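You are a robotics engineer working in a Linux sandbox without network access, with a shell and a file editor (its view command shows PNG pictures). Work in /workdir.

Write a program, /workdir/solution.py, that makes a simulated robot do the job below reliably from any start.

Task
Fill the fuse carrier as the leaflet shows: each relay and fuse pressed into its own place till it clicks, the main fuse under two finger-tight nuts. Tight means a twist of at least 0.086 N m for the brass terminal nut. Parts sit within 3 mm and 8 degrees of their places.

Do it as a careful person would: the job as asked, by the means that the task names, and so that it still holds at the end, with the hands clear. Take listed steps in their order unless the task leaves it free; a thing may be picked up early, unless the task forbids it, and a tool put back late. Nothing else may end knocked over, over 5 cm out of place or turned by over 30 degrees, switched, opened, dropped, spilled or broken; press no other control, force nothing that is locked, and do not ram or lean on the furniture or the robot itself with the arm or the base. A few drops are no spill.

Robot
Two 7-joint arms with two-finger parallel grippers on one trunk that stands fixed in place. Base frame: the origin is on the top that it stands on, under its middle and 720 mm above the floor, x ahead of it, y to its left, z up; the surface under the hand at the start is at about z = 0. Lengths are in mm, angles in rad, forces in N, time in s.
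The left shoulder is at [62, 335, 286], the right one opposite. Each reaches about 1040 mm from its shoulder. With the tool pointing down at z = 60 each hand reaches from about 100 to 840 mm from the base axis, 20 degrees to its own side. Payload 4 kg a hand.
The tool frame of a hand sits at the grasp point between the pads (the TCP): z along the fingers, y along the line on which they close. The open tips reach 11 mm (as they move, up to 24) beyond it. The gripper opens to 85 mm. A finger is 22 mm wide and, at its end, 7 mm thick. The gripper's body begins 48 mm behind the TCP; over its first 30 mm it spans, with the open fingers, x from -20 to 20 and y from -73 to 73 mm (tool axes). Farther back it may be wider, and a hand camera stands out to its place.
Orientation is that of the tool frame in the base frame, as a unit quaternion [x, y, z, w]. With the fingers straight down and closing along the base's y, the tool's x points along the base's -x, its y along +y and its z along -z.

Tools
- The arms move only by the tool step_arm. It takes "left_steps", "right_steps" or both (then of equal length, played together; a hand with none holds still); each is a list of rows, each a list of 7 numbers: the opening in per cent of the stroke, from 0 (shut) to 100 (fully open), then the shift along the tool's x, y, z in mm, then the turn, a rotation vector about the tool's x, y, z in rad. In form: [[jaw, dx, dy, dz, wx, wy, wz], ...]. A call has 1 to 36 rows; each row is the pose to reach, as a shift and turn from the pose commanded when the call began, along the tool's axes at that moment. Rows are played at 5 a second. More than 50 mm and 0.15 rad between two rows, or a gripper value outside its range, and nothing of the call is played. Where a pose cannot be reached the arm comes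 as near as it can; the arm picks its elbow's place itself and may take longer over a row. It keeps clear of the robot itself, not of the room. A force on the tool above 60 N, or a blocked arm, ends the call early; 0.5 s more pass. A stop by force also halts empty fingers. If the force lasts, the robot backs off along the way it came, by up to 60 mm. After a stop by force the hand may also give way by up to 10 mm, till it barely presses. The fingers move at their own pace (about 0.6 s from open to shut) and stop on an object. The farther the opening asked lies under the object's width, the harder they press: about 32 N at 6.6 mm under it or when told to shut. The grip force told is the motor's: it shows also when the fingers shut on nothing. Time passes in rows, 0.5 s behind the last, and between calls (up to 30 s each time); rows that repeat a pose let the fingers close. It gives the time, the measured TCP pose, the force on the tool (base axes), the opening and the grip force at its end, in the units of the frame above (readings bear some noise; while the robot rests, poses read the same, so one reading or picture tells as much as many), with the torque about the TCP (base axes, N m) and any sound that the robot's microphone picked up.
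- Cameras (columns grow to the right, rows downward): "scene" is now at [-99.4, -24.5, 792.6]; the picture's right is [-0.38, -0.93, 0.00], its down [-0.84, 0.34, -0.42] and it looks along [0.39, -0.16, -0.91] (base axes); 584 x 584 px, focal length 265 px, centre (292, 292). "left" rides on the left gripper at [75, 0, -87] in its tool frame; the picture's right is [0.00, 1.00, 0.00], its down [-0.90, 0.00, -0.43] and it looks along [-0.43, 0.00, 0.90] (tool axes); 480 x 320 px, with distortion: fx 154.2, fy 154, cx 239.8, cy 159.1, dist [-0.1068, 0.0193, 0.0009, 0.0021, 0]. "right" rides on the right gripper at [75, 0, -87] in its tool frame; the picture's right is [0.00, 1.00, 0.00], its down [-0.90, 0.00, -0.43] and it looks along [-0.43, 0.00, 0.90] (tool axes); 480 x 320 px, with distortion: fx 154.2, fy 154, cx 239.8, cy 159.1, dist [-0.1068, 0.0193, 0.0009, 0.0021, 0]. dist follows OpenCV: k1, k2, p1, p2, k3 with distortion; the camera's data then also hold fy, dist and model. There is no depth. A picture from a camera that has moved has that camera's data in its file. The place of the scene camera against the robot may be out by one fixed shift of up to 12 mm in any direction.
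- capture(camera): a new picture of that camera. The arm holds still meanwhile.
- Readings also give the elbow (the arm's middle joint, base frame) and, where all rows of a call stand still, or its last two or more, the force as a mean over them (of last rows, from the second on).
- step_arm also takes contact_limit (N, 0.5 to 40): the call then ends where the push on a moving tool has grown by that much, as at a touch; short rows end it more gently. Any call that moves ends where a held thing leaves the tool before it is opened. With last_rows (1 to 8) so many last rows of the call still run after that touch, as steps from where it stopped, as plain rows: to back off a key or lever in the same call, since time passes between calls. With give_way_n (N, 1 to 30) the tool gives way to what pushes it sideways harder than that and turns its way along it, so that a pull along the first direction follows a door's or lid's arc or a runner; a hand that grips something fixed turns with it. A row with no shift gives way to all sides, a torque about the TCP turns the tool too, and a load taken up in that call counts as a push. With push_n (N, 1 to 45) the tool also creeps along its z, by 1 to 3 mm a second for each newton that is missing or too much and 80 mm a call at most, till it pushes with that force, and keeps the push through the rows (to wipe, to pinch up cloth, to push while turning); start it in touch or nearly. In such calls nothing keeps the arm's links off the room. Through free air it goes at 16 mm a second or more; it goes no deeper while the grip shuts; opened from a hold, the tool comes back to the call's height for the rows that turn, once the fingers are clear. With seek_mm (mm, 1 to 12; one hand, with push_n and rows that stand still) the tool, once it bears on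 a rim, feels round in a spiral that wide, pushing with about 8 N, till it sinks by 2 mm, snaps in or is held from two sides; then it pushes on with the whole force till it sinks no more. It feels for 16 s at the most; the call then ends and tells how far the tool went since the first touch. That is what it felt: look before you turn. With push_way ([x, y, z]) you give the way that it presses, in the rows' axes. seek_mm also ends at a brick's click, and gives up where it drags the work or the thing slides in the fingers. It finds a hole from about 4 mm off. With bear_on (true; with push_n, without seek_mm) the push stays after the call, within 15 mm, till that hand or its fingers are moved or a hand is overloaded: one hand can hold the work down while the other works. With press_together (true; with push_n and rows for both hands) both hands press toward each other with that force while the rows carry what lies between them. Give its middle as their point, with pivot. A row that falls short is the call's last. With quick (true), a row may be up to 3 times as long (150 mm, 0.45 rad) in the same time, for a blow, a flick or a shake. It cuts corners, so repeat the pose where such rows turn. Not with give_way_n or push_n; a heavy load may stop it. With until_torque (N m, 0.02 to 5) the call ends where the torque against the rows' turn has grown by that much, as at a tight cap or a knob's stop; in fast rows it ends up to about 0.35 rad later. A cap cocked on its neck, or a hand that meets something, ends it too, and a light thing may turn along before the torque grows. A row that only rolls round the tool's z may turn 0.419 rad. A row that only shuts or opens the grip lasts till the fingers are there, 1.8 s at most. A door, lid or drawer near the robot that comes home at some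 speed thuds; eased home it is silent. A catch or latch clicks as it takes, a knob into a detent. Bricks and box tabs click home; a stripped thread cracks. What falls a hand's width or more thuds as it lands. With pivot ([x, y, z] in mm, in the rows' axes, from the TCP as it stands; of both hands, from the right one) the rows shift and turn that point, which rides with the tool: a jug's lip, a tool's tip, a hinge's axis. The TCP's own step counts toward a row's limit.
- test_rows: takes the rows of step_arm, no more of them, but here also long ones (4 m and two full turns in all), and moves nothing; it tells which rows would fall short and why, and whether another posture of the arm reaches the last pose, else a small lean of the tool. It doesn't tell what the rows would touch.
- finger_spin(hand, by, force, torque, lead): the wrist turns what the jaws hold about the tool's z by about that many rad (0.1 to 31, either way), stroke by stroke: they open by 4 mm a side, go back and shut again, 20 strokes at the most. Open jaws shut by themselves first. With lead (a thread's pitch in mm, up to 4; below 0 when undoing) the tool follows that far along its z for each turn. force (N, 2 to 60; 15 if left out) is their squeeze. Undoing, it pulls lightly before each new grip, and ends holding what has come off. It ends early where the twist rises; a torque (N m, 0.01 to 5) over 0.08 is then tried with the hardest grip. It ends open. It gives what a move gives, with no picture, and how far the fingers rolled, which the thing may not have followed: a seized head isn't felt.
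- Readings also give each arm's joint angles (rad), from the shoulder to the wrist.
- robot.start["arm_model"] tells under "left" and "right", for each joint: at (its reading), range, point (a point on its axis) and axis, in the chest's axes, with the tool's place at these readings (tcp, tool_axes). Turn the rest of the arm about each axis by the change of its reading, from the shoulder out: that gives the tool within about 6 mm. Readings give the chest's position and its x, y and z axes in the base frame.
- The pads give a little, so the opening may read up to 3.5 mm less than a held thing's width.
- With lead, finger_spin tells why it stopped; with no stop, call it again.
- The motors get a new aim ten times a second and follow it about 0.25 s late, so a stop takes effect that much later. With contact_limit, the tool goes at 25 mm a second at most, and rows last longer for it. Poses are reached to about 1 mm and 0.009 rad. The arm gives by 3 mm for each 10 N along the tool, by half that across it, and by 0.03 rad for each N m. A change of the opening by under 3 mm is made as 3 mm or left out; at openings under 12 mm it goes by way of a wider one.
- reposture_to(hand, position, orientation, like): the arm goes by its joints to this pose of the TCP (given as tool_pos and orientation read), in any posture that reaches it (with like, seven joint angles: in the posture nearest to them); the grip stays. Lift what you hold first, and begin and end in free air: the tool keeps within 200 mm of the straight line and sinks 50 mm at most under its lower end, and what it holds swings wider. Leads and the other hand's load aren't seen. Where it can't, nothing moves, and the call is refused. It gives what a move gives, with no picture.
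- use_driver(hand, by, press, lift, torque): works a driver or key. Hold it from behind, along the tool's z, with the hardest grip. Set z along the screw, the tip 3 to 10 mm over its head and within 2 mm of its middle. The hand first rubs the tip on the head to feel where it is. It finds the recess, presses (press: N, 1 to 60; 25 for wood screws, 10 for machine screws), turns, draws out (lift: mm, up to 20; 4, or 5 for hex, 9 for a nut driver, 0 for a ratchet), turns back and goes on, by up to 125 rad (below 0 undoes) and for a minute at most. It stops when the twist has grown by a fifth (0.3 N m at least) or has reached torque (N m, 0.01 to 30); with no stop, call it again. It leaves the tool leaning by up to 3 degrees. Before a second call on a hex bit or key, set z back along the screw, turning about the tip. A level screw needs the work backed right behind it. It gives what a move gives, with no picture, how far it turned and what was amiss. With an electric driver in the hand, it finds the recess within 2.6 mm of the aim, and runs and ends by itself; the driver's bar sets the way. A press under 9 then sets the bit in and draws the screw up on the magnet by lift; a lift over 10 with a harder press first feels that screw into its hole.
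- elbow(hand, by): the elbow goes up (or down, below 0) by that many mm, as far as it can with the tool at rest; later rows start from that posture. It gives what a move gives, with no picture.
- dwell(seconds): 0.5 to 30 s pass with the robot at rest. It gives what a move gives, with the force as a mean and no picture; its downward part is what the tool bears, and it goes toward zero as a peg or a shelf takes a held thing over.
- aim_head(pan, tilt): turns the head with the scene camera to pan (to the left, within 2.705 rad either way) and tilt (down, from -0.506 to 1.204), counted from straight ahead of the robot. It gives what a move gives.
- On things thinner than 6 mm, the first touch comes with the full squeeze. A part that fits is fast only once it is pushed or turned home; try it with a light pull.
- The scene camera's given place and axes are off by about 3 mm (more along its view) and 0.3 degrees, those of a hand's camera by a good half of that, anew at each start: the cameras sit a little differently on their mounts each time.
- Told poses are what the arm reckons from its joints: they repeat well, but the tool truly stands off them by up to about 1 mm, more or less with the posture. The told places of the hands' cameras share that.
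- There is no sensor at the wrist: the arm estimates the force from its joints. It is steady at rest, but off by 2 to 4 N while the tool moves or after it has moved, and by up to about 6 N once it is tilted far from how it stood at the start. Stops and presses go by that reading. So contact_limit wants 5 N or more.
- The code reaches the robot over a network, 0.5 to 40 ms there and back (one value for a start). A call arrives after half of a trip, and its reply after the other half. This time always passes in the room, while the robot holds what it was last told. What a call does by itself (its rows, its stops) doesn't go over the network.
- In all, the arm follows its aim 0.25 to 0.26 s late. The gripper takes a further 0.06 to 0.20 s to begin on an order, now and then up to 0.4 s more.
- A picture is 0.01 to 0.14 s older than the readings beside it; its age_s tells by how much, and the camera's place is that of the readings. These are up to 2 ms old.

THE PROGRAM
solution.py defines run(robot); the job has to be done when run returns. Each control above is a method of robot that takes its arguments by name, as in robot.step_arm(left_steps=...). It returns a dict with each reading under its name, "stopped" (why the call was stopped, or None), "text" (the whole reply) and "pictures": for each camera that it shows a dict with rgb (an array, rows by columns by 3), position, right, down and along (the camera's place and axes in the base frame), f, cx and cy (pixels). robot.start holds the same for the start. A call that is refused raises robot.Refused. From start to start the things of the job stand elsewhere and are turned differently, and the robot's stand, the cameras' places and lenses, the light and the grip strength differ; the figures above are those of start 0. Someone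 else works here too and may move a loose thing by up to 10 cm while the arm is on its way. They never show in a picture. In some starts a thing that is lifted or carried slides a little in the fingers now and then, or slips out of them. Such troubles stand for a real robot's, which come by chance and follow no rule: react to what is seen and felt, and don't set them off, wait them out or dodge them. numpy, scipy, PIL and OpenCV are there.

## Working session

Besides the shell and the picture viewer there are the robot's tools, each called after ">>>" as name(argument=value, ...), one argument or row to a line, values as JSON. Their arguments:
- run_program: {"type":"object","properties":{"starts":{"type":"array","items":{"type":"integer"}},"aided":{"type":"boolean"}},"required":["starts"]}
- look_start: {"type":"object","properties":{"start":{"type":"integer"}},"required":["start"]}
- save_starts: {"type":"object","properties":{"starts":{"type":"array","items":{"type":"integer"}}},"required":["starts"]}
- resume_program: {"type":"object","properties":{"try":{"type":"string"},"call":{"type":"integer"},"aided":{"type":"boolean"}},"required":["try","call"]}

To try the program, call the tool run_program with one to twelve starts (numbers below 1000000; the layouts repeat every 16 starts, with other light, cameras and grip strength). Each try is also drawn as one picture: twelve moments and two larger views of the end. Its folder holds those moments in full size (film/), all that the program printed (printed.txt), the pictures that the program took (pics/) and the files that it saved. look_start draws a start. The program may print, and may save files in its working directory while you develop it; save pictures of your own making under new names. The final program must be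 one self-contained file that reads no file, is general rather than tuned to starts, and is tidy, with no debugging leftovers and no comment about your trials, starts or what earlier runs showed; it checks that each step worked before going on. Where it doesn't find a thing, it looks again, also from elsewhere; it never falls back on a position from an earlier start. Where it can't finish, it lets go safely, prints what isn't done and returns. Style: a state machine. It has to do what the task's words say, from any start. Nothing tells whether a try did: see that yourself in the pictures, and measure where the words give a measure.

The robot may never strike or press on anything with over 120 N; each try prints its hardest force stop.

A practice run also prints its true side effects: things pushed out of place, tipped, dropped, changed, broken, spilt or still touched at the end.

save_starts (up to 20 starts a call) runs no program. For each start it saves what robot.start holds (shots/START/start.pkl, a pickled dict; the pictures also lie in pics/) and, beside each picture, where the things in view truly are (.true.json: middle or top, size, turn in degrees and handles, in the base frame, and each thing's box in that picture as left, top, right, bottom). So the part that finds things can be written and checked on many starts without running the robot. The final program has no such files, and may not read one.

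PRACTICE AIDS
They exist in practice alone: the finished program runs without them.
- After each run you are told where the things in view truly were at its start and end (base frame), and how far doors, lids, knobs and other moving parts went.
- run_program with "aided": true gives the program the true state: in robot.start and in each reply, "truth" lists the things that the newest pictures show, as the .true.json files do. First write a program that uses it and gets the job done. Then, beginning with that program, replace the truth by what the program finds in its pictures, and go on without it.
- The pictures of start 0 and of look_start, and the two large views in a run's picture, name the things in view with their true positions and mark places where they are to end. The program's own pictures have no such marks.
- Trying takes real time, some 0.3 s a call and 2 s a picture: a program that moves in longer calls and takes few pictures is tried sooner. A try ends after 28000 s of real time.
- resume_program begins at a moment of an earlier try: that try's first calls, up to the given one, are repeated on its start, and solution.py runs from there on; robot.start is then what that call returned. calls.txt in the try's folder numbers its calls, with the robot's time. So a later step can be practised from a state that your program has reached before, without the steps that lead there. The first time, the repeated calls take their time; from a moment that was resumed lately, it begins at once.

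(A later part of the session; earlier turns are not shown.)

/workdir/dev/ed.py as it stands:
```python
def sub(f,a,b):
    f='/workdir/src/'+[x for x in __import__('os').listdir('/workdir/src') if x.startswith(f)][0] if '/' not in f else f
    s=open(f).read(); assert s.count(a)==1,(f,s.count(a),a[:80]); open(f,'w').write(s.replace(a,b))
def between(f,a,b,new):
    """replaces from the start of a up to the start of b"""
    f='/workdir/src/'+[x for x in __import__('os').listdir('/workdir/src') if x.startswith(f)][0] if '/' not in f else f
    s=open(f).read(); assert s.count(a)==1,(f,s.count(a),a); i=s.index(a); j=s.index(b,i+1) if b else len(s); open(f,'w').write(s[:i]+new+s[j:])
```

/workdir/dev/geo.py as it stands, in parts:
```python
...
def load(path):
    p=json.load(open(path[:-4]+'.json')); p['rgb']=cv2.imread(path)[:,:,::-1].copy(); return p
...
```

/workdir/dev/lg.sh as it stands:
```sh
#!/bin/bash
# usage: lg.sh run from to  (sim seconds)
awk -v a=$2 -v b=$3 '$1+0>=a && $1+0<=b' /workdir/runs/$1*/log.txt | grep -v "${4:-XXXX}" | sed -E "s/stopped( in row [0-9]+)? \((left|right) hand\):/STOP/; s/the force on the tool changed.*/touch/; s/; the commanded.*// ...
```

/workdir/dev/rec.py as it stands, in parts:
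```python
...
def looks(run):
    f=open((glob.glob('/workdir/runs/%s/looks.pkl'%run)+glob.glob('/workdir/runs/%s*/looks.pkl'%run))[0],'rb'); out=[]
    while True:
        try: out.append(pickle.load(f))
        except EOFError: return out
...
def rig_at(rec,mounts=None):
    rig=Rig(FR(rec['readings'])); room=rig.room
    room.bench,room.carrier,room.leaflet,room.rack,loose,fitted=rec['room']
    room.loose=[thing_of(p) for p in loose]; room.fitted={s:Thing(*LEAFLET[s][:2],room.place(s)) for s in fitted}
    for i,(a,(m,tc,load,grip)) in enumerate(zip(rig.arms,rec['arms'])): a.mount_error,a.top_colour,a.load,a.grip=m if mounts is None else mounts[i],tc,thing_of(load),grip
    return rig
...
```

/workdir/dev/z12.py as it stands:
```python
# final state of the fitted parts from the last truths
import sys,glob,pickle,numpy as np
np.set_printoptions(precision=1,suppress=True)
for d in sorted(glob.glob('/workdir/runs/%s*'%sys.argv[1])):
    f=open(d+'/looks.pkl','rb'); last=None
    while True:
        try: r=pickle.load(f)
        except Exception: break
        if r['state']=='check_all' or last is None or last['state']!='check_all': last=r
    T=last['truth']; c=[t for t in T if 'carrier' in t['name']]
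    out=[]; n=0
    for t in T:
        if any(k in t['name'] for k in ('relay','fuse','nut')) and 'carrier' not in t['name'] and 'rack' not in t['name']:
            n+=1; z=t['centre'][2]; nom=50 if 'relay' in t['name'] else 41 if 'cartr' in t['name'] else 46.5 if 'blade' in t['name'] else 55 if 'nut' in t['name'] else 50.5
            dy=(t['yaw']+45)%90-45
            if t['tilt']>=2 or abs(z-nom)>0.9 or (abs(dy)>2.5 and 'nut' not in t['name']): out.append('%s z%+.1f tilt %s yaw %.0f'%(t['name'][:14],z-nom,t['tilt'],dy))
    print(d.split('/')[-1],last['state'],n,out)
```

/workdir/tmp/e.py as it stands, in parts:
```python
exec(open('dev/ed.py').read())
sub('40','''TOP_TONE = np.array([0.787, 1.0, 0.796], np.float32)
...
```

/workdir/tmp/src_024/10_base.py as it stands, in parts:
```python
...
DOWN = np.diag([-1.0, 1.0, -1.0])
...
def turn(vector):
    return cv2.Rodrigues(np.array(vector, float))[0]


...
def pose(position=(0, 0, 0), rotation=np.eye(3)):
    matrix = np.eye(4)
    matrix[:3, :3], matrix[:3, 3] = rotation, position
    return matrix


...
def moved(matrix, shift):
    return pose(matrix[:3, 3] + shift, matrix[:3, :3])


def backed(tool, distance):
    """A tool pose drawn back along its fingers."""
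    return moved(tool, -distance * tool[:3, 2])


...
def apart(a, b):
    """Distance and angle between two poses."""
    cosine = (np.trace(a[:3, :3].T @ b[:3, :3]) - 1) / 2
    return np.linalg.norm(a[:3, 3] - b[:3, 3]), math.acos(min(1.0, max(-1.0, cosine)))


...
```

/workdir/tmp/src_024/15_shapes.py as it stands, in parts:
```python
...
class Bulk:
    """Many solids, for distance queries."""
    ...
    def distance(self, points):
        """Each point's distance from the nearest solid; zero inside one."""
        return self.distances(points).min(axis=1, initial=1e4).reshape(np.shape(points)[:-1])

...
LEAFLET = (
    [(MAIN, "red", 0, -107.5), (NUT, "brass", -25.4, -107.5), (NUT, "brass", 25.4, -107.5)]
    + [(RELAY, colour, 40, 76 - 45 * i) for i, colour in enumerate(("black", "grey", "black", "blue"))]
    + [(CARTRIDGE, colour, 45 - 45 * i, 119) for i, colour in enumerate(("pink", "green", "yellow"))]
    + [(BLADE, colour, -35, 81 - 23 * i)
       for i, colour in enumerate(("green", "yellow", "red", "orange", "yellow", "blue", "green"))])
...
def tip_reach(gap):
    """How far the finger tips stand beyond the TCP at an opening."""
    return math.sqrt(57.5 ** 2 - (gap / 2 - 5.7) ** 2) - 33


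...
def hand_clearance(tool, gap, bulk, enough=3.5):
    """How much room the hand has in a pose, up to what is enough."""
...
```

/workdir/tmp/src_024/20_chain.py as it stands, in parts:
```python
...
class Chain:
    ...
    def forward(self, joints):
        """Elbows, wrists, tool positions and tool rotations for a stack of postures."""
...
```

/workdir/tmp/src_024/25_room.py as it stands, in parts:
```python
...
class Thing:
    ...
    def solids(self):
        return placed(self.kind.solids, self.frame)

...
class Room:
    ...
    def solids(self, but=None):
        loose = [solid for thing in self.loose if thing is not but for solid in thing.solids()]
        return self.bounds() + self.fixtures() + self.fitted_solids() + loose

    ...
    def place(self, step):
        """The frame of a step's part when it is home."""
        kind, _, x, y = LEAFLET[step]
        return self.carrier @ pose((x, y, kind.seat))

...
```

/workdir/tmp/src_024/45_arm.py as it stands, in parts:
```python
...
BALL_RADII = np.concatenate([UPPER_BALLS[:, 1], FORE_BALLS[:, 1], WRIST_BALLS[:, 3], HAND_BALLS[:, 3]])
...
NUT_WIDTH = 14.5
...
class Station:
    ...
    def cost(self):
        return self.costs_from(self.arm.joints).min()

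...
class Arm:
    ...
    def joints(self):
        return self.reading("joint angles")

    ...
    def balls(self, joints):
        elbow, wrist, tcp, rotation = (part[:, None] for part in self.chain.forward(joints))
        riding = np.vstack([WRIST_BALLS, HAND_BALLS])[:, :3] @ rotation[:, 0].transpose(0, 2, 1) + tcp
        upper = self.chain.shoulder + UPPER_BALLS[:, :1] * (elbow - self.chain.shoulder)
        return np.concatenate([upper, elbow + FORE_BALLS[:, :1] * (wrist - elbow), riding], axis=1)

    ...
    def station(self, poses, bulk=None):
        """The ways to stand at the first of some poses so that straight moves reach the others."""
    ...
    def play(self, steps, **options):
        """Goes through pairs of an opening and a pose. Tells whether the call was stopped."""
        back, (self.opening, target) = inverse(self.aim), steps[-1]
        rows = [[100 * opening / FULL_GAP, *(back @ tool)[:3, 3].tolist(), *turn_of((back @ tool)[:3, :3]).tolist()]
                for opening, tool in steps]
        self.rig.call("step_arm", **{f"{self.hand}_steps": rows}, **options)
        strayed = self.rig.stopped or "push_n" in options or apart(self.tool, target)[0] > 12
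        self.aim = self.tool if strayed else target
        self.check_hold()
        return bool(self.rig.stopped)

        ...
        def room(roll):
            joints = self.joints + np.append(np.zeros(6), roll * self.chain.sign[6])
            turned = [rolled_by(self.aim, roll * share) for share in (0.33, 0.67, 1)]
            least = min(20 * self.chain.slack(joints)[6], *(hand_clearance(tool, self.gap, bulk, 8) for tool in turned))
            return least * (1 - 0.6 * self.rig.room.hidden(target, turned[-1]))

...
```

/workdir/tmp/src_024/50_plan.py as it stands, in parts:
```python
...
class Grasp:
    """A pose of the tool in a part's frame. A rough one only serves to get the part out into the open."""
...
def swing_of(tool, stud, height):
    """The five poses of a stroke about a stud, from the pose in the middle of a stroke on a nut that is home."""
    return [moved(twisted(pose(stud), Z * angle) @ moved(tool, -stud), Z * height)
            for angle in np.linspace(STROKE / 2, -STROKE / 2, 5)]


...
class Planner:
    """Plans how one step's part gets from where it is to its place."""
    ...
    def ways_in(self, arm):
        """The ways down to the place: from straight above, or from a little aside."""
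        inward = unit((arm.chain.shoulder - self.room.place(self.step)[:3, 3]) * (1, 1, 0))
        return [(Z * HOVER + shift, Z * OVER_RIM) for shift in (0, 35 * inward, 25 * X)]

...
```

```bash
cd /workdir && cat > dev/b1.py <<'EOF'
exec(open('/workdir/dev/rec.py').read())
L=looks('027_start71')
rec=L[18]; rig=rig_at(rec); l,r=rig.arms
print(l.joints,r.joints)
b=l.balls(l.joints[None])[0]
for i,s in enumerate(r.solids()[:4]):
    d=Bulk([s]).distance(b)-BALL_RADII; print('solid',i,d.min().round(1),d.argmin())
for i,s in enumerate(rig.room.columns):
    d=Bulk([s]).distance(b)-BALL_RADII; print('col',i,d[5:].min().round(1),d[5:].argmin()+5)
print(l.chain.forward(l.joints)[:3]); print(r.chain.forward(r.joints)[:3], r.chain.shoulder)
print(rec['readings']['left_elbow'],rec['readings']['right_elbow'])
p=Planner(rig,1); place=rig.room.place(1); outward=X*np.sign(LEAFLET[1][2])
for arm,yaw,lean in itertools.product(rig.arms,(0,math.pi),(0,0.1,-0.1,0.2,-0.2)):
    rotation = turn(Y * lean) @ turn(Z * yaw) @ DOWN
    grasp = Grasp(backed(pose(turn(Y * lean) @ outward * 6.5 - 0.5 * Z, rotation), tip_reach(NUT_WIDTH)), NUT_WIDTH)
    swing = swing_of(place @ grasp.tool, place[:3, 3], 0)
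    out=[]
    for way in p.ways_in(arm):
        poses = [moved(swing[2], offset) for offset in way] + [swing[0], swing[2], swing[4]]
        st=arm.station(poses,p.fixed)
        out.append((len(st.costs), round(st.cost(),1) if st else None, round(min(hand_clearance(tool, NUT_WIDTH + 8, p.round_place) for tool in poses),1)))
    print(arm.hand,round(yaw,1),lean,out)
EOF
python3 dev/b1.py; grep -n "STATE tighten" runs/027_start71/log.txt | tail -3; grep -n "would meet" runs/023_start70/log.txt | cut -c1-250
```

```text
[ 1.4  1.   0.1  0.6 -0.1  1.5 -1.3] [ 1.  -0.9  1.4  1.7  0.9  1.7  0.1]
solid 0 50.6 12
solid 1 283.3 8
solid 2 299.0 8
solid 3 305.3 8
col 0 390.0 5
col 1 353.3 5
col 2 15.4 14
col 3 3.4 14
(array([[117.1, -24.8, 504.6]]), array([[ 193.9, -328.6,  480.1]]), array([[ 192.9, -335.8,  170.7]]))
(array([[-115.4, -603.5,  553.6]]), array([[ 170.6, -729.8,  585.8]]), array([[ 171.2, -729.5,  276.3]])) [  59.9 -330.1  285.6]
[123.1, -22.9, 504.8] [-116.0, -607.0, 548.9]
left 0 0 [(0, None, np.float64(-12.0)), (0, None, np.float64(-12.0)), (0, None, np.float64(-12.0))]
left 0 0.1 [(13, np.float64(4.7), np.float64(-12.0)), (17, np.float64(4.7), np.float64(-12.0)), (17, np.float64(4.8), np.float64(-12.0))]
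left 0 -0.1 [(0, None, np.float64(-12.0)), (0, None, np.float64(-12.0)), (0, None, np.float64(-12.0))]
left 0 0.2 [(15, np.float64(6.5), np.float64(-12.0)), (21, np.float64(6.5), np.float64(-12.0)), (14, np.float64(6.6), np.float64(-12.0))]
left 0 -0.2 [(0, None, np.float64(-12.0)), (0, None, np.float64(-12.0)), (0, None, np.float64(-12.0))]
left 3.1 0 [(13, np.float64(2.0), np.float64(1.5)), (17, np.float64(2.2), np.float64(-4.2)), (14, np.float64(2.1), np.float64(2.3))]
left 3.1 0.1 [(13, np.float64(1.8), np.float64(2.1)), (17, np.float64(1.8), np.float64(2.1)), (17, np.float64(1.9), np.float64(2.1))]
left 3.1 -0.1 [(0, None, np.float64(-12.0)), (0, None, np.float64(-12.0)), (0, None, np.float64(-2.4))]
left 3.1 0.2 [(15, np.float64(4.1), np.float64(1.7)), (21, np.float64(4.0), np.float64(1.7)), (14, np.float64(4.2), np.float64(1.7))]
left 3.1 -0.2 [(0, None, np.float64(-12.0)), (0, None, np.float64(-12.0)), (0, None, np.float64(-12.0))]
right 0 0 [(0, None, np.float64(-12.0)), (0, None, np.float64(-12.0)), (0, None, np.float64(-12.0))]
right 0 0.1 [(0, None, np.float64(-12.0)), (0, None, np.float64(-12.0)), (0, None, np.float64(-12.0))]
right 0 -0.1 [(0, None, np.float64(-12.0)), (0, None, np.float64(-12.0)), (0, None, np.float64(-12.0))]
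right 0 0.2 [(0, None, np.float64(-12.0)), (0, None, np.float64(-12.0)), (0, None, np.float64(-12.0))]
right 0 -0.2 [(0, None, np.float64(-12.0)), (0, None, np.float64(-12.0)), (0, None, np.float64(-12.0))]
right 3.1 0 [(0, None, np.float64(1.5)), (0, None, np.float64(-12.0)), (0, None, np.float64(2.3))]
right 3.1 0.1 [(0, None, np.float64(2.1)), (0, None, np.float64(-12.0)), (0, None, np.float64(2.1))]
right 3.1 -0.1 [(0, None, np.float64(-12.0)), (0, None, np.float64(-12.0)), (0, None, np.float64(-2.4))]
right 3.1 0.2 [(0, None, np.float64(1.7)), (0, None, np.float64(-9.8)), (0, None, np.float64(1.7))]
right 3.1 -0.2 [(0, None, np.float64(-12.0)), (0, None, np.float64(-12.0)), (0, None, np.float64(-12.0))]
288: 256.4 STATE tighten  step 1  cpu 27
335: 303.0 STATE tighten  step 2  cpu 30
1601:2021.2 STATE tighten  step 1  cpu 170
789:1074.2     #576 step_a l 5  [ 82.8 490.4 245.3] gap 84.8 F [-1.3  1.1  0.3] j7 2.83 left hand out of reach, approached as far as the arm can: row 4 (row 4: the arm would meet the robot's body; short by 22.0 mm and 0.035 rad)
```

```bash
cd /workdir && python3 - <<'EOF'
import json,glob
for s in range(16):
    for f in sorted(glob.glob(f'shots/{s}/**/*scene*.true.json',recursive=True))[:1]:
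        t=json.load(open(f)); t=t if isinstance(t,list) else t.get('things',t)
        c=[x for x in t if 'carrier' in x['name']]; l=[x for x in t if 'leaflet' in x['name']]
        print(s,c and c[0].get('centre',c[0].get('top')),l and l[0].get('centre'))
EOF
W=200 dev/lg.sh 027_start70 0 3000 | grep -n -B12 -A8 "TROUBLE" | cut -c1-200 | head -120
```

```text
0 [] []
1 [] []
2 [] []
3 [] []
4 [] []
5 [] []
6 [] []
7 [] [537.0, -164.0, 133.0]
8 [] []
9 [] []
10 [] []
11 [] []
12 [] []
13 [] []
14 [] [592.0, -125.0, 133.0]
15 [] []
406- 514.6 #285 R l 0 [63. -199.3 231.3] gap 85.3 F [-0.7 -2.2 -0.9] j7 -0.42 span 0.50 off 0.02 dt 2.1
407- 515.7 #286 s l 3 [63.5 -199.3 231. ] gap 85.3 F [-0.9 -1.9 -0.9] j7 -0.42
408- 515.7 #287 look 50 left
409- 515.7 STATE find brass nut for (25, -108) step 2 cpu 32
410- 515.7 STATE find brass nut for (25, -108) step 2 cpu 32
411- 519.4 #288 R l 0 [442.8 133.3 370.3] gap 85.3 F [-1.8 -0.6 0.8] j7 -0.43 span 0.57 off 0.04 dt 3.7
412- 521.8 #289 R r 0 [474.3 -97.7 118.9] gap 85.3 F [0. 0.2 0.1] j7 1.40 span 0.68 off 0.02 dt 2.4
413- 522.9 #290 s r 3 [474.3 -98. 119.1] gap 85.3 F [-0.1 0.1 0. ] j7 1.40
414- 522.9 #291 look 51 right
415- 522.9 + new red blade fuse m0.92 at [368.8 -152.6 17.1] z[0.0, 0.0, 1.0] | err [0.8 2.4 12.1] yaw -113.0 tilt 90 WRONG
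416- 522.9 STATE find brass nut for (25, -108) step 2 cpu 33
417- 525.0 #292 R l 0 [468.6 255. 323.7] gap 85.3 F [-0.7 -1.2 0.1] j7 -0.45 span 0.23 off 0.08 dt 2.1
418: 525.0 TROUBLE the left arm finds no free way
419- 525.0 STATE recover step 2 cpu 33
420- 525.0 STATE find brass nut for (25, -108) step 2 cpu 33
421- 527.1 #293 R r 0 [563.6 -216.1 230.1] gap 85.3 F [0. 1.6 0.7] j7 1.34 span 0.49 off 0.03 dt 2.1
422- 529.2 #294 R r 0 [482.1 -434.3 203.4] gap 85.3 F [0.7 1. -0.4] j7 1.39 span 0.21 off 0.01 dt 2.1
423- 533.5 #295 R l 0 [173.6 -262.7 106.7] gap 85.3 F [1.1 1. 0. ] j7 0.53 span 0.99 off 0.03 dt 4.3
424- 534.6 #296 s l 3 [173.6 -262.8 106.8] gap 85.3 F [1.2 0.8 0. ] j7 0.53
425- 534.6 #297 look 52 left
426- 534.6 STATE find brass nut for (25, -108) step 2 cpu 34
--
748- 973.2 #543 s r 3 [200.2 191.9 100.9] gap 85.3 F [1.3 3.5 -1.2] j7 0.30
749- 973.2 #544 look 85 right
750- 975.6 #545 s r 9 [200.5 191.6 101.2] gap 85.3 F [1. 2.6 -1.1] j7 -0.28
751- 975.6 #546 look 86 right
752- 975.6 examine black relay [197.9 197.4 14. ] -> black relay m0.79 at [205.2 194.1 14. ] z[-0.99, -0.16, 0.0] | err [6.2 -3.9 0. ] yaw 97.0 tilt 90 WRONG
753- 975.6 STATE pick step 5 cpu 54
754- 977.8 #547 s r 2 [200.4 191.6 101.1] gap 42.4 F [1.1 2.7 -1.1] j7 -0.28
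755- 979.7 #548 R r 0 [213.1 231.6 120.4] gap 42.4 F [0.9 1. -1. ] j7 -0.66 span 0.38 off 0.01 dt 1.9
756- 981.6 #549 R r 0 [199.9 193.3 100.9] gap 42.1 F [0.9 3. -0.2] j7 -1.05 span 0.39 off 0.02 dt 1.9
757- 985.1 #550 s r 13 cl8 [200.5 192.7 30.8] gap 42.4 F [-0.4 2.2 0.3] j7 -1.04
758- 986.4 #551 s r 3 [200.5 192.9 31.1] gap 40.5 F [-0.5 2.4 0.6] j7 -1.04
759- 987.3 #552 s r 2 [200.5 192.8 31. ] gap 42.1 F [-0.4 2.3 0.2] j7 -1.04
760: 987.3 TROUBLE the fingers shut at 40 mm, not at 28
761- 987.3 STATE recover step 5 cpu 54
762- 988.6 #553 s r 4 [199.8 192.5 101.5] gap 42.1 F [2.2 1.7 -1.2] j7 -1.05
763- 988.6 STATE find black relay for (40, -14) step 5 cpu 54
764- 988.6 STATE inspect step 5 cpu 54
765- 990.2 #554 R r 0 [125.9 174. 114. ] gap 42.1 F [1.7 2.9 -0.4] j7 -0.87 span 0.32 off 0.01 dt 1.6
766- 991.6 #555 R r 0 [192.5 178.5 103.4] gap 42.1 F [-0.1 1.6 0. ] j7 -0.67 span 0.20 off 0.01 dt 1.4
767- 993.1 #556 s r 3 [192.5 178.5 103.4] gap 85.3 F [0.1 1.5 0. ] j7 -0.67
768- 993.1 #557 look 87 right
--
1197-1547.0 #854 s r 3 [366.5 -154.7 94.3] gap 85.3 F [0.6 2. -1. ] j7 -0.34
1198-1547.0 #855 look 138 right
1199-1549.4 #856 s r 9 [367. -155. 94.1] gap 85.3 F [0.9 2.5 -0.7] j7 -0.89
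1200-1549.4 #857 look 139 right
1201-1549.4 examine red blade fuse [367. -154.4 4.5] -> red blade fuse m1.02 at [367.3 -155.8 5.9] z[-0.36, -0.92, 0.13] | err [-0.7 -0.8 0.9] yaw -113.0 tilt 90
1202-1549.4 STATE pick step 12 cpu 96
1203-1553.8 #858 s r 2 [367. -155. 94.1] gap 48.3 F [1. 2.6 -0.6] j7 -0.89
1204-1555.3 #859 R r 0 [425. -161.4 142.3] gap 48.3 F [0.1 2.3 -0.5] j7 -0.56 span 0.32 off 0.01 dt 1.5
1205-1556.5 #860 R r 0 [373.5 -159.3 97.5] gap 48.3 F [1.7 3.3 1. ] j7 -0.41 span 0.16 off 0.01 dt 1.2
1206-1560.0 #861 s r 13 cl8 [373.7 -159.2 27.4] gap 48.3 F [1. 3. 0.1] j7 -0.36
1207-1561.5 #862 s r 3 [375.1 -159.1 30. ] gap 21.6 F [2.9 2.2 5.4] j7 -0.36
1208-1563.3 #863 s r 2 [375. -159.1 30.1] gap 48.3 F [1.9 3. -0.7] j7 -0.36
1209:1563.3 TROUBLE the fingers shut at 22 mm, not at 34
1210-1563.3 STATE recover step 12 cpu 99
1211-1564.6 #864 s r 4 [373.2 -159.7 97.4] gap 48.3 F [0.7 2.1 0.1] j7 -0.41
1212-1564.6 STATE find red blade fuse for (-35, 35) step 12 cpu 99
1213-1564.6 STATE inspect step 12 cpu 99
1214-1567.0 #865 R r 0 [496. -347.5 157.1] gap 48.3 F [1.1 2.7 -1.1] j7 -0.41 span 0.30 off 0.01 dt 2.4
1215-1568.7 #866 R l 0 [330.6 -59.8 176. ] gap 38.1 F [-1.1 0.6 0.2] j7 -2.48 span 0.39 off 0.01 dt 1.7
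1216-1570.4 #867 R l 0 [380.2 -171.4 94.5] gap 38.1 F [-0.9 -0.9 1.8] j7 -2.78 span 0.41 off 0.02 dt 1.7
1217-1572.1 #868 s l 3 [379.6 -171.8 95.2] gap 85.3 F [-1.7 -0.9 0.1] j7 -2.78
--
1223-1574.5 STATE pick step 12 cpu 100
1224-1579.5 #872 s r 2 [495.9 -347.5 157.2] gap 48.3 F [1.2 2.7 -1. ] j7 -0.41
1225-1581.4 #873 R l 0 [500.1 83.6 228.8] gap 85.3 F [-0.4 1.6 0.7] j7 -2.16 span 0.38 off 0.01 dt 1.9
1226-1583.9 #874 R r 0 [376.1 -152.9 96.6] gap 48.3 F [0.9 2.2 -0.4] j7 -0.07 span 0.43 off 0.02 dt 2.5
1227-1587.4 #875 s r 13 cl8 [376.1 -153.4 27.3] gap 48.3 F [0.9 2.6 -1.4] j7 -0.05
1228-1588.9 #876 s r 3 [376.1 -153.3 27.4] gap 34.8 F [0.3 2.2 -1.3] j7 -0.04
1229-1590.5 #877 s r 5 cl12 [376.7 -153.3 42.5] gap 34.8 F [1.1 1.8 -0.7] j7 -0.05
1230-1591.8 #878 s r 4 [376.5 -153.6 97.9] gap 34.8 F [1. 1.9 -2.4] j7 -0.07
1231-1591.8 STATE carry step 12 right cpu 104
1232-1591.8 grasp w 33.6 tip [0.5 -0.5 6.3] z [0.3, 0.95, 0.0] y [-0.0, -0.0, 1.0] True
1233-1591.8 STATE park step 12 right cpu 104
1234-1593.3 #879 R l 0 [518.4 119.8 231.4] gap 85.3 F [0.5 5.5 2.6] j7 -2.17 span 0.09 off 0.87 dt 1.5 STOP the held thing left the tool
1235:1593.3 TROUBLE the left arm ended 353 mm from its aim: STOP the held thing left the tool
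1236-1593.3 STATE recover step 12 right cpu 104
1237-1593.3 STATE find red blade fuse for (-35, 35) step 12 cpu 104
1238-1595.0 #880 R r 0 [387.7 -143.5 204.9] gap 0.0 F [-0.1 0.1 -2.8] j7 -0.05 span 0.34 off 0.01 dt 1.7
1239-1596.7 #881 s r 3 [387.9 -143.4 204.9] gap 85.3 F [-0.2 0.1 -2.8] j7 -0.05
1240-1596.7 #882 look 142 right
1241-1596.7 + new red blade fuse m1.01 at [416.4 -220.8 4.5] z[-0.41, -0.91, 0.0] | err [1.4 0.2 -0.5] yaw 46.0 tilt 90
1242-1596.7 STATE find red blade fuse for (-35, 35) step 12 cpu 104
1243-1596.7 STATE inspect step 12 cpu 104
```

```bash
cd /workdir && cat runs/0[12]*/log.txt | grep -o "j7 -\?[0-9.]* .*" | sed 's/^j7 -\?[0-9.]* //; s/span [0-9.]* off [0-9.]* dt [0-9.]*//; s/[0-9][0-9.]*/N/g; s/left\|right/H/g' | sort | uniq -c | sort -rn | head -30 | cut -c1-260; python3 dev/z12.py 027 | cut -c1-250
```

```text
   9997 
   1232 stopped in row N (H hand): the force on the tool changed by as much as was asked; the commanded pose now lies on the row's line, as far along as the tool got
   1082 hardest press of base, trunk or arm so far: N N stops so far: N
    868 stops so far: N, the hardest at N N
    594 heard: snap
    261 hardest press of base, trunk or arm so far: N N stops so far: N, the hardest at N N
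    171  stops so far: N, the hardest at N N
    118  hardest press of base, trunk or arm so far: N N stops so far: N, the hardest at N N
    110 stops so far: N
     69  fingers rolled: N strokes: N
     57 T [N, N, -N]
     52 the H tool went since the first touch: [N, -N, -N] heard: snap stopped in row N (H hand): it sank and bears again, or is held from two sides; the commanded pose is now the measured one
     49  the H forearm leant on something, up to N N hardest press of base, trunk or arm so far: N N stops so far: N, the hardest at N N stopped (H hand): the arm was blocked (forearm on something outside); the commanded pose is now the measured one
     48  stopped in row N (H hand): the force on the tool changed by as much as was asked; the commanded pose now lies on the row's line, as far along as the tool got
     45 the H tool went since the first touch: [-N, -N, -N] heard: snap stopped in row N (H hand): it sank and bears again, or is held from two sides; the commanded pose is now the measured one
     38 the H tool went since the first touch: [N, N, -N] heard: snap stopped in row N (H hand): it sank and bears again, or is held from two sides; the commanded pose is now the measured one
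     37 the H forearm leant on something, up to N N hardest press of base, trunk or arm so far: N N stops so far: N, the hardest at N N
     28 stopped in row N (H hand): the held thing H the tool; the commanded pose is now the measured one
     28 fingers rolled: N strokes: N
     26 the H tool went since the first touch: [-N, N, -N] heard: snap stopped in row N (H hand): it sank and bears again, or is held from two sides; the commanded pose is now the measured one
     26 T [N, -N, N]
     26 T [-N, N, -N]
     26  the H forearm leant on something, up to N N hardest press of base, trunk or arm so far: N N stops so far: N, the hardest at N N
     22 the H tool went since the first touch: [-N, N, -N] stopped in row N (H hand): it sank and bears again, or is held from two sides; the commanded pose is now the measured one
     19  the H forearm leant on something, up to N N hardest press of base, trunk or arm so far: N N stops so far: N, the hardest at N N stopped (H hand): the arm was blocked; the commanded pose is now the measured one
     17 the H tool went since the first touch: [N, N, -N] stopped in row N (H hand): it sank and bears again, or is held from two sides; the commanded pose is now the measured one
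     16 hardest press of base, trunk or arm so far: N N stops so far: N stopped in row N (H hand): the force on the tool changed by as much as was asked; the commanded pose now lies on the row's line, as far along as the tool got
     14 the H tool went since the first touch: [N, N, N]
     14 the H tool went since the first touch: [-N, N, N]
     14 the H tool went since the first touch: [-N, -N, -N]
027_start136 check_all 16 []
027_start51 check_all 16 ['pink cartridge z+1.0 tilt 0 yaw 0']
027_start59 check_all 16 []
027_start70 check_all 16 ['yellow cartrid z+1.0 tilt 0 yaw 0']
027_start71 check_all 16 []
027_start76 check_all 16 []
027_start79 check_all 16 []
027_start80 check_all 16 ['pink cartridge z+1.0 tilt 0 yaw -1']
027_start81 check_all 16 ['grey relay z+1.0 tilt 0 yaw 0']
027_start82 check_all 16 []
027_start84 check_all 16 []
027_start85 check_all 16 []
```

```bash
cd /workdir && grep -l "leant on" runs/02*/log.txt; for f in runs/02[3-7]_start*/log.txt; do s=$(echo $f | sed 's/.*start\([0-9]*\).*/\1/'); echo "$((s%16)) $(grep -m2 '  carrier' $f | tail -1 | sed 's/.*\] \[\(.*\)\] yaw.*mount.*/\1/' | cut -c1-30)"; done | sort -n | awk '!a[$1]++' | cut -c1-60
```

```text
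runs/023_start51/log.txt
0  272.2 -174.5   42. 
1 223.1  75.7  41.9
2 271.8 -74.2  41.9
3 271.9 126.3  42.1
4  272.4 -273.3   42. 
5  272.2 -273.8   42.1
6 273.1 -74.6  42.1
7  221.7 -224.2   41.9
8 272.3  25.3  41.8
10 273.1 124.1  41.9
11 173.  -23.7  42. 
12  223.  -223.2   42. 
13 272.2  25.9  41.9
14 272.3 -73.7  42.1
15 273.7 -73.3  42. 
```

```bash
cd /workdir && python3 - <<'EOF'
exec(open('dev/ed.py').read())
sub('45','''        strayed = self.rig.stopped or "push_n" in options or apart(self.tool, target)[0] > 12
        self.aim = self.tool if strayed else target
''','''        short = "out of reach" in self.rig.readings["text"] or apart(self.tool, target)[0] > 12
        self.aim = self.tool if short or self.rig.stopped or "push_n" in options else target
''')
EOF
grep -h "TROUBLE" runs/027_start*/log.txt | cut -c8-110 | sed 's/[0-9]\+/N/g' | sort | uniq -c | sort -rn; W=200 dev/lg.sh 027_start71 556 790 "^ *[0-9.]* #[0-9]* [sR] " | cut -c1-200 | head -90
```

```text
     12 TROUBLE the left hand ended N mm from its aim: None
      5 TROUBLE the fingers shut at N mm, not at N
      2 TROUBLE the grey relay has left the fingers
      1 TROUBLE there is no room to take it
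      1 TROUBLE the left arm finds no free way
      1 TROUBLE the left arm ended N mm from its aim: stopped (right hand): the held thing left the tool; the
      1 TROUBLE the green cartridge fuse has left the fingers
      1 TROUBLE the brass nut has left the fingers
      1 TROUBLE the blue relay has left the fingers
 557.8 #338 R l 0 [404. 43.5 215.2] gap 36.9 F [-0.6 -1.5 0.5] j7 1.50 span 0.32 off 0.01 dt 2.3
 559.3 #339 R l 0 [521.6 229.6 215.5] gap 36.9 F [-1.2 -3.4 0.2] j7 1.50 span 0.34 off 0.00 dt 1.5
 562.7 #340 R r 0 [357.3 -8.9 101. ] gap 38.8 F [-2.3 0.3 1.3] j7 0.94 span 0.89 off 0.02 dt 3.4
 564.5 #341 s r 3 [357. -8.7 100.7] gap 85.2 F [-1.8 0.7 0.7] j7 0.94
 564.5 #342 look 40 right
 566.8 #343 s r 9 [357.2 -9.3 101.1] gap 85.2 F [-0.6 1.6 2.9] j7 0.38
 566.8 #344 look 41 right
 566.8 examine grey relay [357.7 -14.8 14. ] -> grey relay m0.95 at [355.3 -14.7 14. ] z[-0.14, 0.99, 0.0] | err [-0.7 -0.7 0. ] yaw -82.0 tilt 90
 566.8 STATE pick step 4 cpu 37
 568.8 #345 s r 2 [357.1 -9.3 101. ] gap 41.5 F [-0.7 1.7 2.8] j7 0.38
 570.5 #346 R r 0 [341.4 12. 107.8] gap 41.5 F [-2.3 0.7 1.1] j7 0.60 span 0.33 off 0.02 dt 1.7
 571.6 #347 R r 0 [354.5 -9.3 101.3] gap 41.5 F [-1.8 3.9 -0.1] j7 0.75 span 0.15 off 0.01 dt 1.1
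 575.2 #348 s r 13 cl8 [355.1 -9.2 30.6] gap 41.5 F [-2.1 0.8 1.8] j7 0.72
 576.5 #349 s r 3 [355.2 -9.2 30.7] gap 27.9 F [-2.5 0.4 2. ] j7 0.72
 578.0 #350 s r 5 cl12 [355.5 -9.2 46.7] gap 27.9 F [-2.9 1.3 -0.5] j7 0.72
 579.3 #351 s r 4 [354.9 -8.9 101.1] gap 27.9 F [-1.9 1.7 1.5] j7 0.74
 579.3 STATE carry step 4 right cpu 37
 579.3 grasp w 28.0 tip [0. 7.2 5.6] z [0.0, 1.0, 0.0] y [1.0, -0.0, -0.0] False
 579.3 STATE hand_over step 4 right cpu 37
 581.3 #352 R r 0 [333.4 58.9 101.2] gap 27.9 F [0.7 2.4 1.8] j7 1.09 span 0.34 off 0.02 dt 2.0
 583.2 #353 R r 0 [252.2 133. 155.1] gap 27.9 F [1.6 2.2 2. ] j7 1.49 span 0.40 off 0.01 dt 1.9
 586.9 #354 R r 0 [249.5 5.6 105.4] gap 27.9 F [2.3 3. -1.3] j7 2.54 span 1.05 off 0.05 dt 3.7
 588.0 #355 s l 2 [521.3 229. 215.4] gap 41.9 F [-0.8 -2.5 0.5] j7 1.49
 590.6 #356 R l 0 [263.2 65.4 366.1] gap 41.9 F [-0.6 0.3 0.3] j7 1.04 span 0.64 off 0.03 dt 2.6
 593.8 #357 R l 0 [196. 15.6 174. ] gap 41.9 F [1.3 -0.5 0.5] j7 0.21 span 0.98 off 0.02 dt 3.2
 593.8 #358 look 42 right
 593.8 #359 look 43 left
 593.8 grip moved [0.1 -0. -0. ] turned [-0. 0.1 0. ] grey relay m0.95 at [243. 18.8 95.7] z[-0.51, -0.03, 0.86] | err [0. -0.2 -0.3] yaw -55.0 tilt 30 x[0.66, 0.63, 0.41]
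 598.0 #360 s l 13 cl8 [232.2 17.9 113.7] gap 41.9 F [0.2 -0.3 0.8] j7 0.05
 599.6 #361 s l 3 [232.1 18. 113.7] gap 27.9 F [-0.6 0.4 0.9] j7 0.05
 600.9 #362 s r 3 [249. 5.8 105.2] gap 38.8 F [2.4 3.8 -0.1] j7 2.54
 602.4 #363 s r 4 [288.1 -49.3 125.5] gap 38.8 F [2.7 4.1 -0.6] j7 2.52
 602.4 #364 look 44 left
 602.4 #365 look 45 right
 602.4 grip moved [-0.1 0. 0. ] turned [-0. -0. -0.] grey relay m0.95 at [243. 18.8 95.7] z[-0.51, -0.03, 0.86] | err [0. -0.2 0.7] yaw -55.0 tilt 30 x[0.66, 0.62, 0.41]
 602.4 STATE carry step 4 left cpu 38
 602.4 grasp w 28.0 tip [-0.3 0. -3. ] z [0.0, 0.0, -1.0] y [-0.0, 1.0, 0.0] False
 602.4 STATE line_up step 4 left cpu 38
 602.4 grasp w 27.9 tip [-0.3 0. -3. ] z [0.0, 0.0, -1.0] y [-0.0, 1.0, 0.0] False
 605.3 #366 R r 0 [386. -292.5 99. ] gap 38.8 F [1.2 2.4 1.3] j7 2.48 span 0.47 off 0.02 dt 2.9
 606.5 #367 R r 0 [378. -502.9 102.9] gap 38.8 F [0. 3.2 0.8] j7 2.48 span 0.20 off 0.02 dt 1.2
 608.0 #368 R r 0 [450.9 -509.3 107.2] gap 38.8 F [0.4 2.9 0.8] j7 2.50 span 0.25 off 0.01 dt 1.5
 609.6 #369 R l 0 [246. -64.3 128.7] gap 0.0 F [0. -1.5 -0.6] j7 0.29 span 0.25 off 0.29 dt 1.6 STOP the held thing left the tool
 609.6 TROUBLE the grey relay has left the fingers
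 609.6 STATE recover step 4 left cpu 39
 609.6 STATE find grey relay for (40, 31) step 4 cpu 39
 609.6 STATE inspect step 4 cpu 39
 612.5 #370 R l 0 [387.3 -174.1 262.2] gap 0.0 F [-1.6 -2.1 -0.1] j7 0.72 span 0.55 off 0.03 dt 2.9
 615.0 #371 R l 0 [48.2 -134.7 101.1] gap 0.0 F [0.5 -1. -0.8] j7 1.34 span 0.62 off 0.02 dt 2.5
 617.1 #372 s l 3 [48.5 -135.1 100.9] gap 85.2 F [0.4 -0.3 0.7] j7 1.33
 617.1 #373 look 46 left
 619.5 #374 s l 9 [49.5 -135.3 100.7] gap 85.2 F [1.1 -1.7 1.4] j7 1.95
 619.5 #375 look 47 left
 619.5 examine black relay [44. -131.9 14. ] -> black relay m0.87 at [45.2 -132.5 14. ] z[0.81, -0.59, 0.0] | err [0.2 0.5 0. ] yaw 144.0 tilt 90
 619.5 - gone green cartridge fuse [157.6 -5.8 6. ]
 619.5 + new green cartridge fuse m0.78 at [154.3 12.6 6. ] z[-0.97, -0.26, 0.0] | err [2.3 1.6 0. ] yaw -80.0 tilt 90
 619.5 + new black relay m0.89 at [162.2 -13.7 14. ] z[0.58, -0.81, 0.0] | grey relay err [2.2 1.3 0. ] yaw 127.0 tilt 90 WRONG
 619.5 STATE find grey relay for (40, 31) step 4 cpu 40
 619.5 STATE inspect step 4 cpu 40
 622.0 #376 R l 0 [186.9 -114.5 147.5] gap 85.2 F [-1.5 -1.1 0. ] j7 1.99 span 0.25 off 0.00 dt 2.5
 623.3 #377 R l 0 [165.5 -18.6 100.8] gap 85.2 F [-0.5 -2.9 0.8] j7 1.97 span 0.26 off 0.00 dt 1.3
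 624.5 #378 s l 3 [165.6 -18.6 100.7] gap 85.2 F [-0.7 -2.9 0.7] j7 1.98
 624.5 #379 look 48 left
 626.8 #380 s l 9 [165.6 -18.4 101. ] gap 85.2 F [-0.8 -0.8 -0.1] j7 1.42
 626.8 #381 look 49 left
 626.8 examine black relay [162.2 -13.7 14. ] -> grey relay m0.95 at [160.6 -14.9 14. ] z[0.59, -0.8, 0.0] | err [0.6 0.1 0. ] yaw 127.0 tilt 90
 626.8 - gone green cartridge fuse [154.3 12.6 6. ]
 626.8 + new green blade fuse m0.55 at [156.9 2.1 4.5] z[-0.26, 0.97, 0.0] | green cartridge fuse err [4.9 -8.9 -1.5] yaw -80.0 tilt 90 WRONG
 626.8 + new yellow cartridge fuse m0.98 at [133.7 113.8 6. ] z[-0.97, -0.26, 0.0] | err [0.7 0.8 0. ] yaw -75.0 tilt 90
 626.8 STATE inspect step 4 cpu 42
 629.8 #382 R l 0 [163.8 -62.8 114.6] gap 85.2 F [-2. -1.8 -0.5] j7 1.26 span 0.18 off 0.01 dt 3.0
 631.2 #383 R l 0 [228. -16.3 90.2] gap 85.2 F [-2.6 -1.7 0.8] j7 1.04 span 0.25 off 0.01 dt 1.4
 632.3 #384 s l 3 [228. -16.1 91.1] gap 85.2 F [-1.4 -1.6 0.7] j7 1.04
 632.3 #385 look 50 left
 634.7 #386 s l 9 [228.4 -16.2 91. ] gap 85.2 F [0.4 -0.6 2. ] j7 1.58
 634.7 #387 look 51 left
 634.7 examine black relay [160.6 -14.9 14. ] -> grey relay m0.86 at [160.3 -14.4 14. ] z[0.61, -0.8, 0.0] | err [0.3 0.6 0. ] yaw 127.0 tilt 90
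 634.7 STATE pick step 4 cpu 44
 637.3 #388 s r 2 [450.9 -509.2 107.2] gap 41.9 F [0.1 1.6 0.8] j7 2.50
 639.1 #389 R l 0 [433.7 205.4 181.8] gap 85.2 F [0. -3. -0.3] j7 1.58 span 0.41 off 0.02 dt 1.8
 641.2 #390 R r 0 [503. -348.4 321.9] gap 41.9 F [2.4 1.7 2.4] j7 2.19 span 0.49 off 0.01 dt 2.1
 645.1 #391 R r 0 [184.9 -11.6 122.2] gap 41.9 F [-1. 1.3 3.1] j7 1.40 span 1.27 off 0.04 dt 3.9
 646.0 #392 R r 0 [165.1 -20.4 101.6] gap 41.9 F [-0.6 1.4 3.2] j7 1.38 span 0.06 off 0.05 dt 0.9
 649.5 #393 s r 13 cl8 [165. -20.1 31.6] gap 41.9 F [-1.2 0.1 1.5] j7 1.52
 651.0 #394 s r 3 [165. -20.1 31.7] gap 27.9 F [-1.1 0.3 1.9] j7 1.52
 652.5 #395 s r 5 cl12 [165.2 -19.6 47.5] gap 27.9 F [-1.7 1.9 -2.8] j7 1.49
 653.9 #396 s r 4 [165.2 -20.3 102.3] gap 27.9 F [-2.3 3.6 0. ] j7 1.38
 653.9 STATE carry step 4 right cpu 44
 653.9 grasp w 28.0 tip [-0. 6.1 9.7] z [0.0, 1.0, 0.1] y [-1.0, 0.0, -0.0] False
 653.9 STATE hand_over step 4 right cpu 44
```

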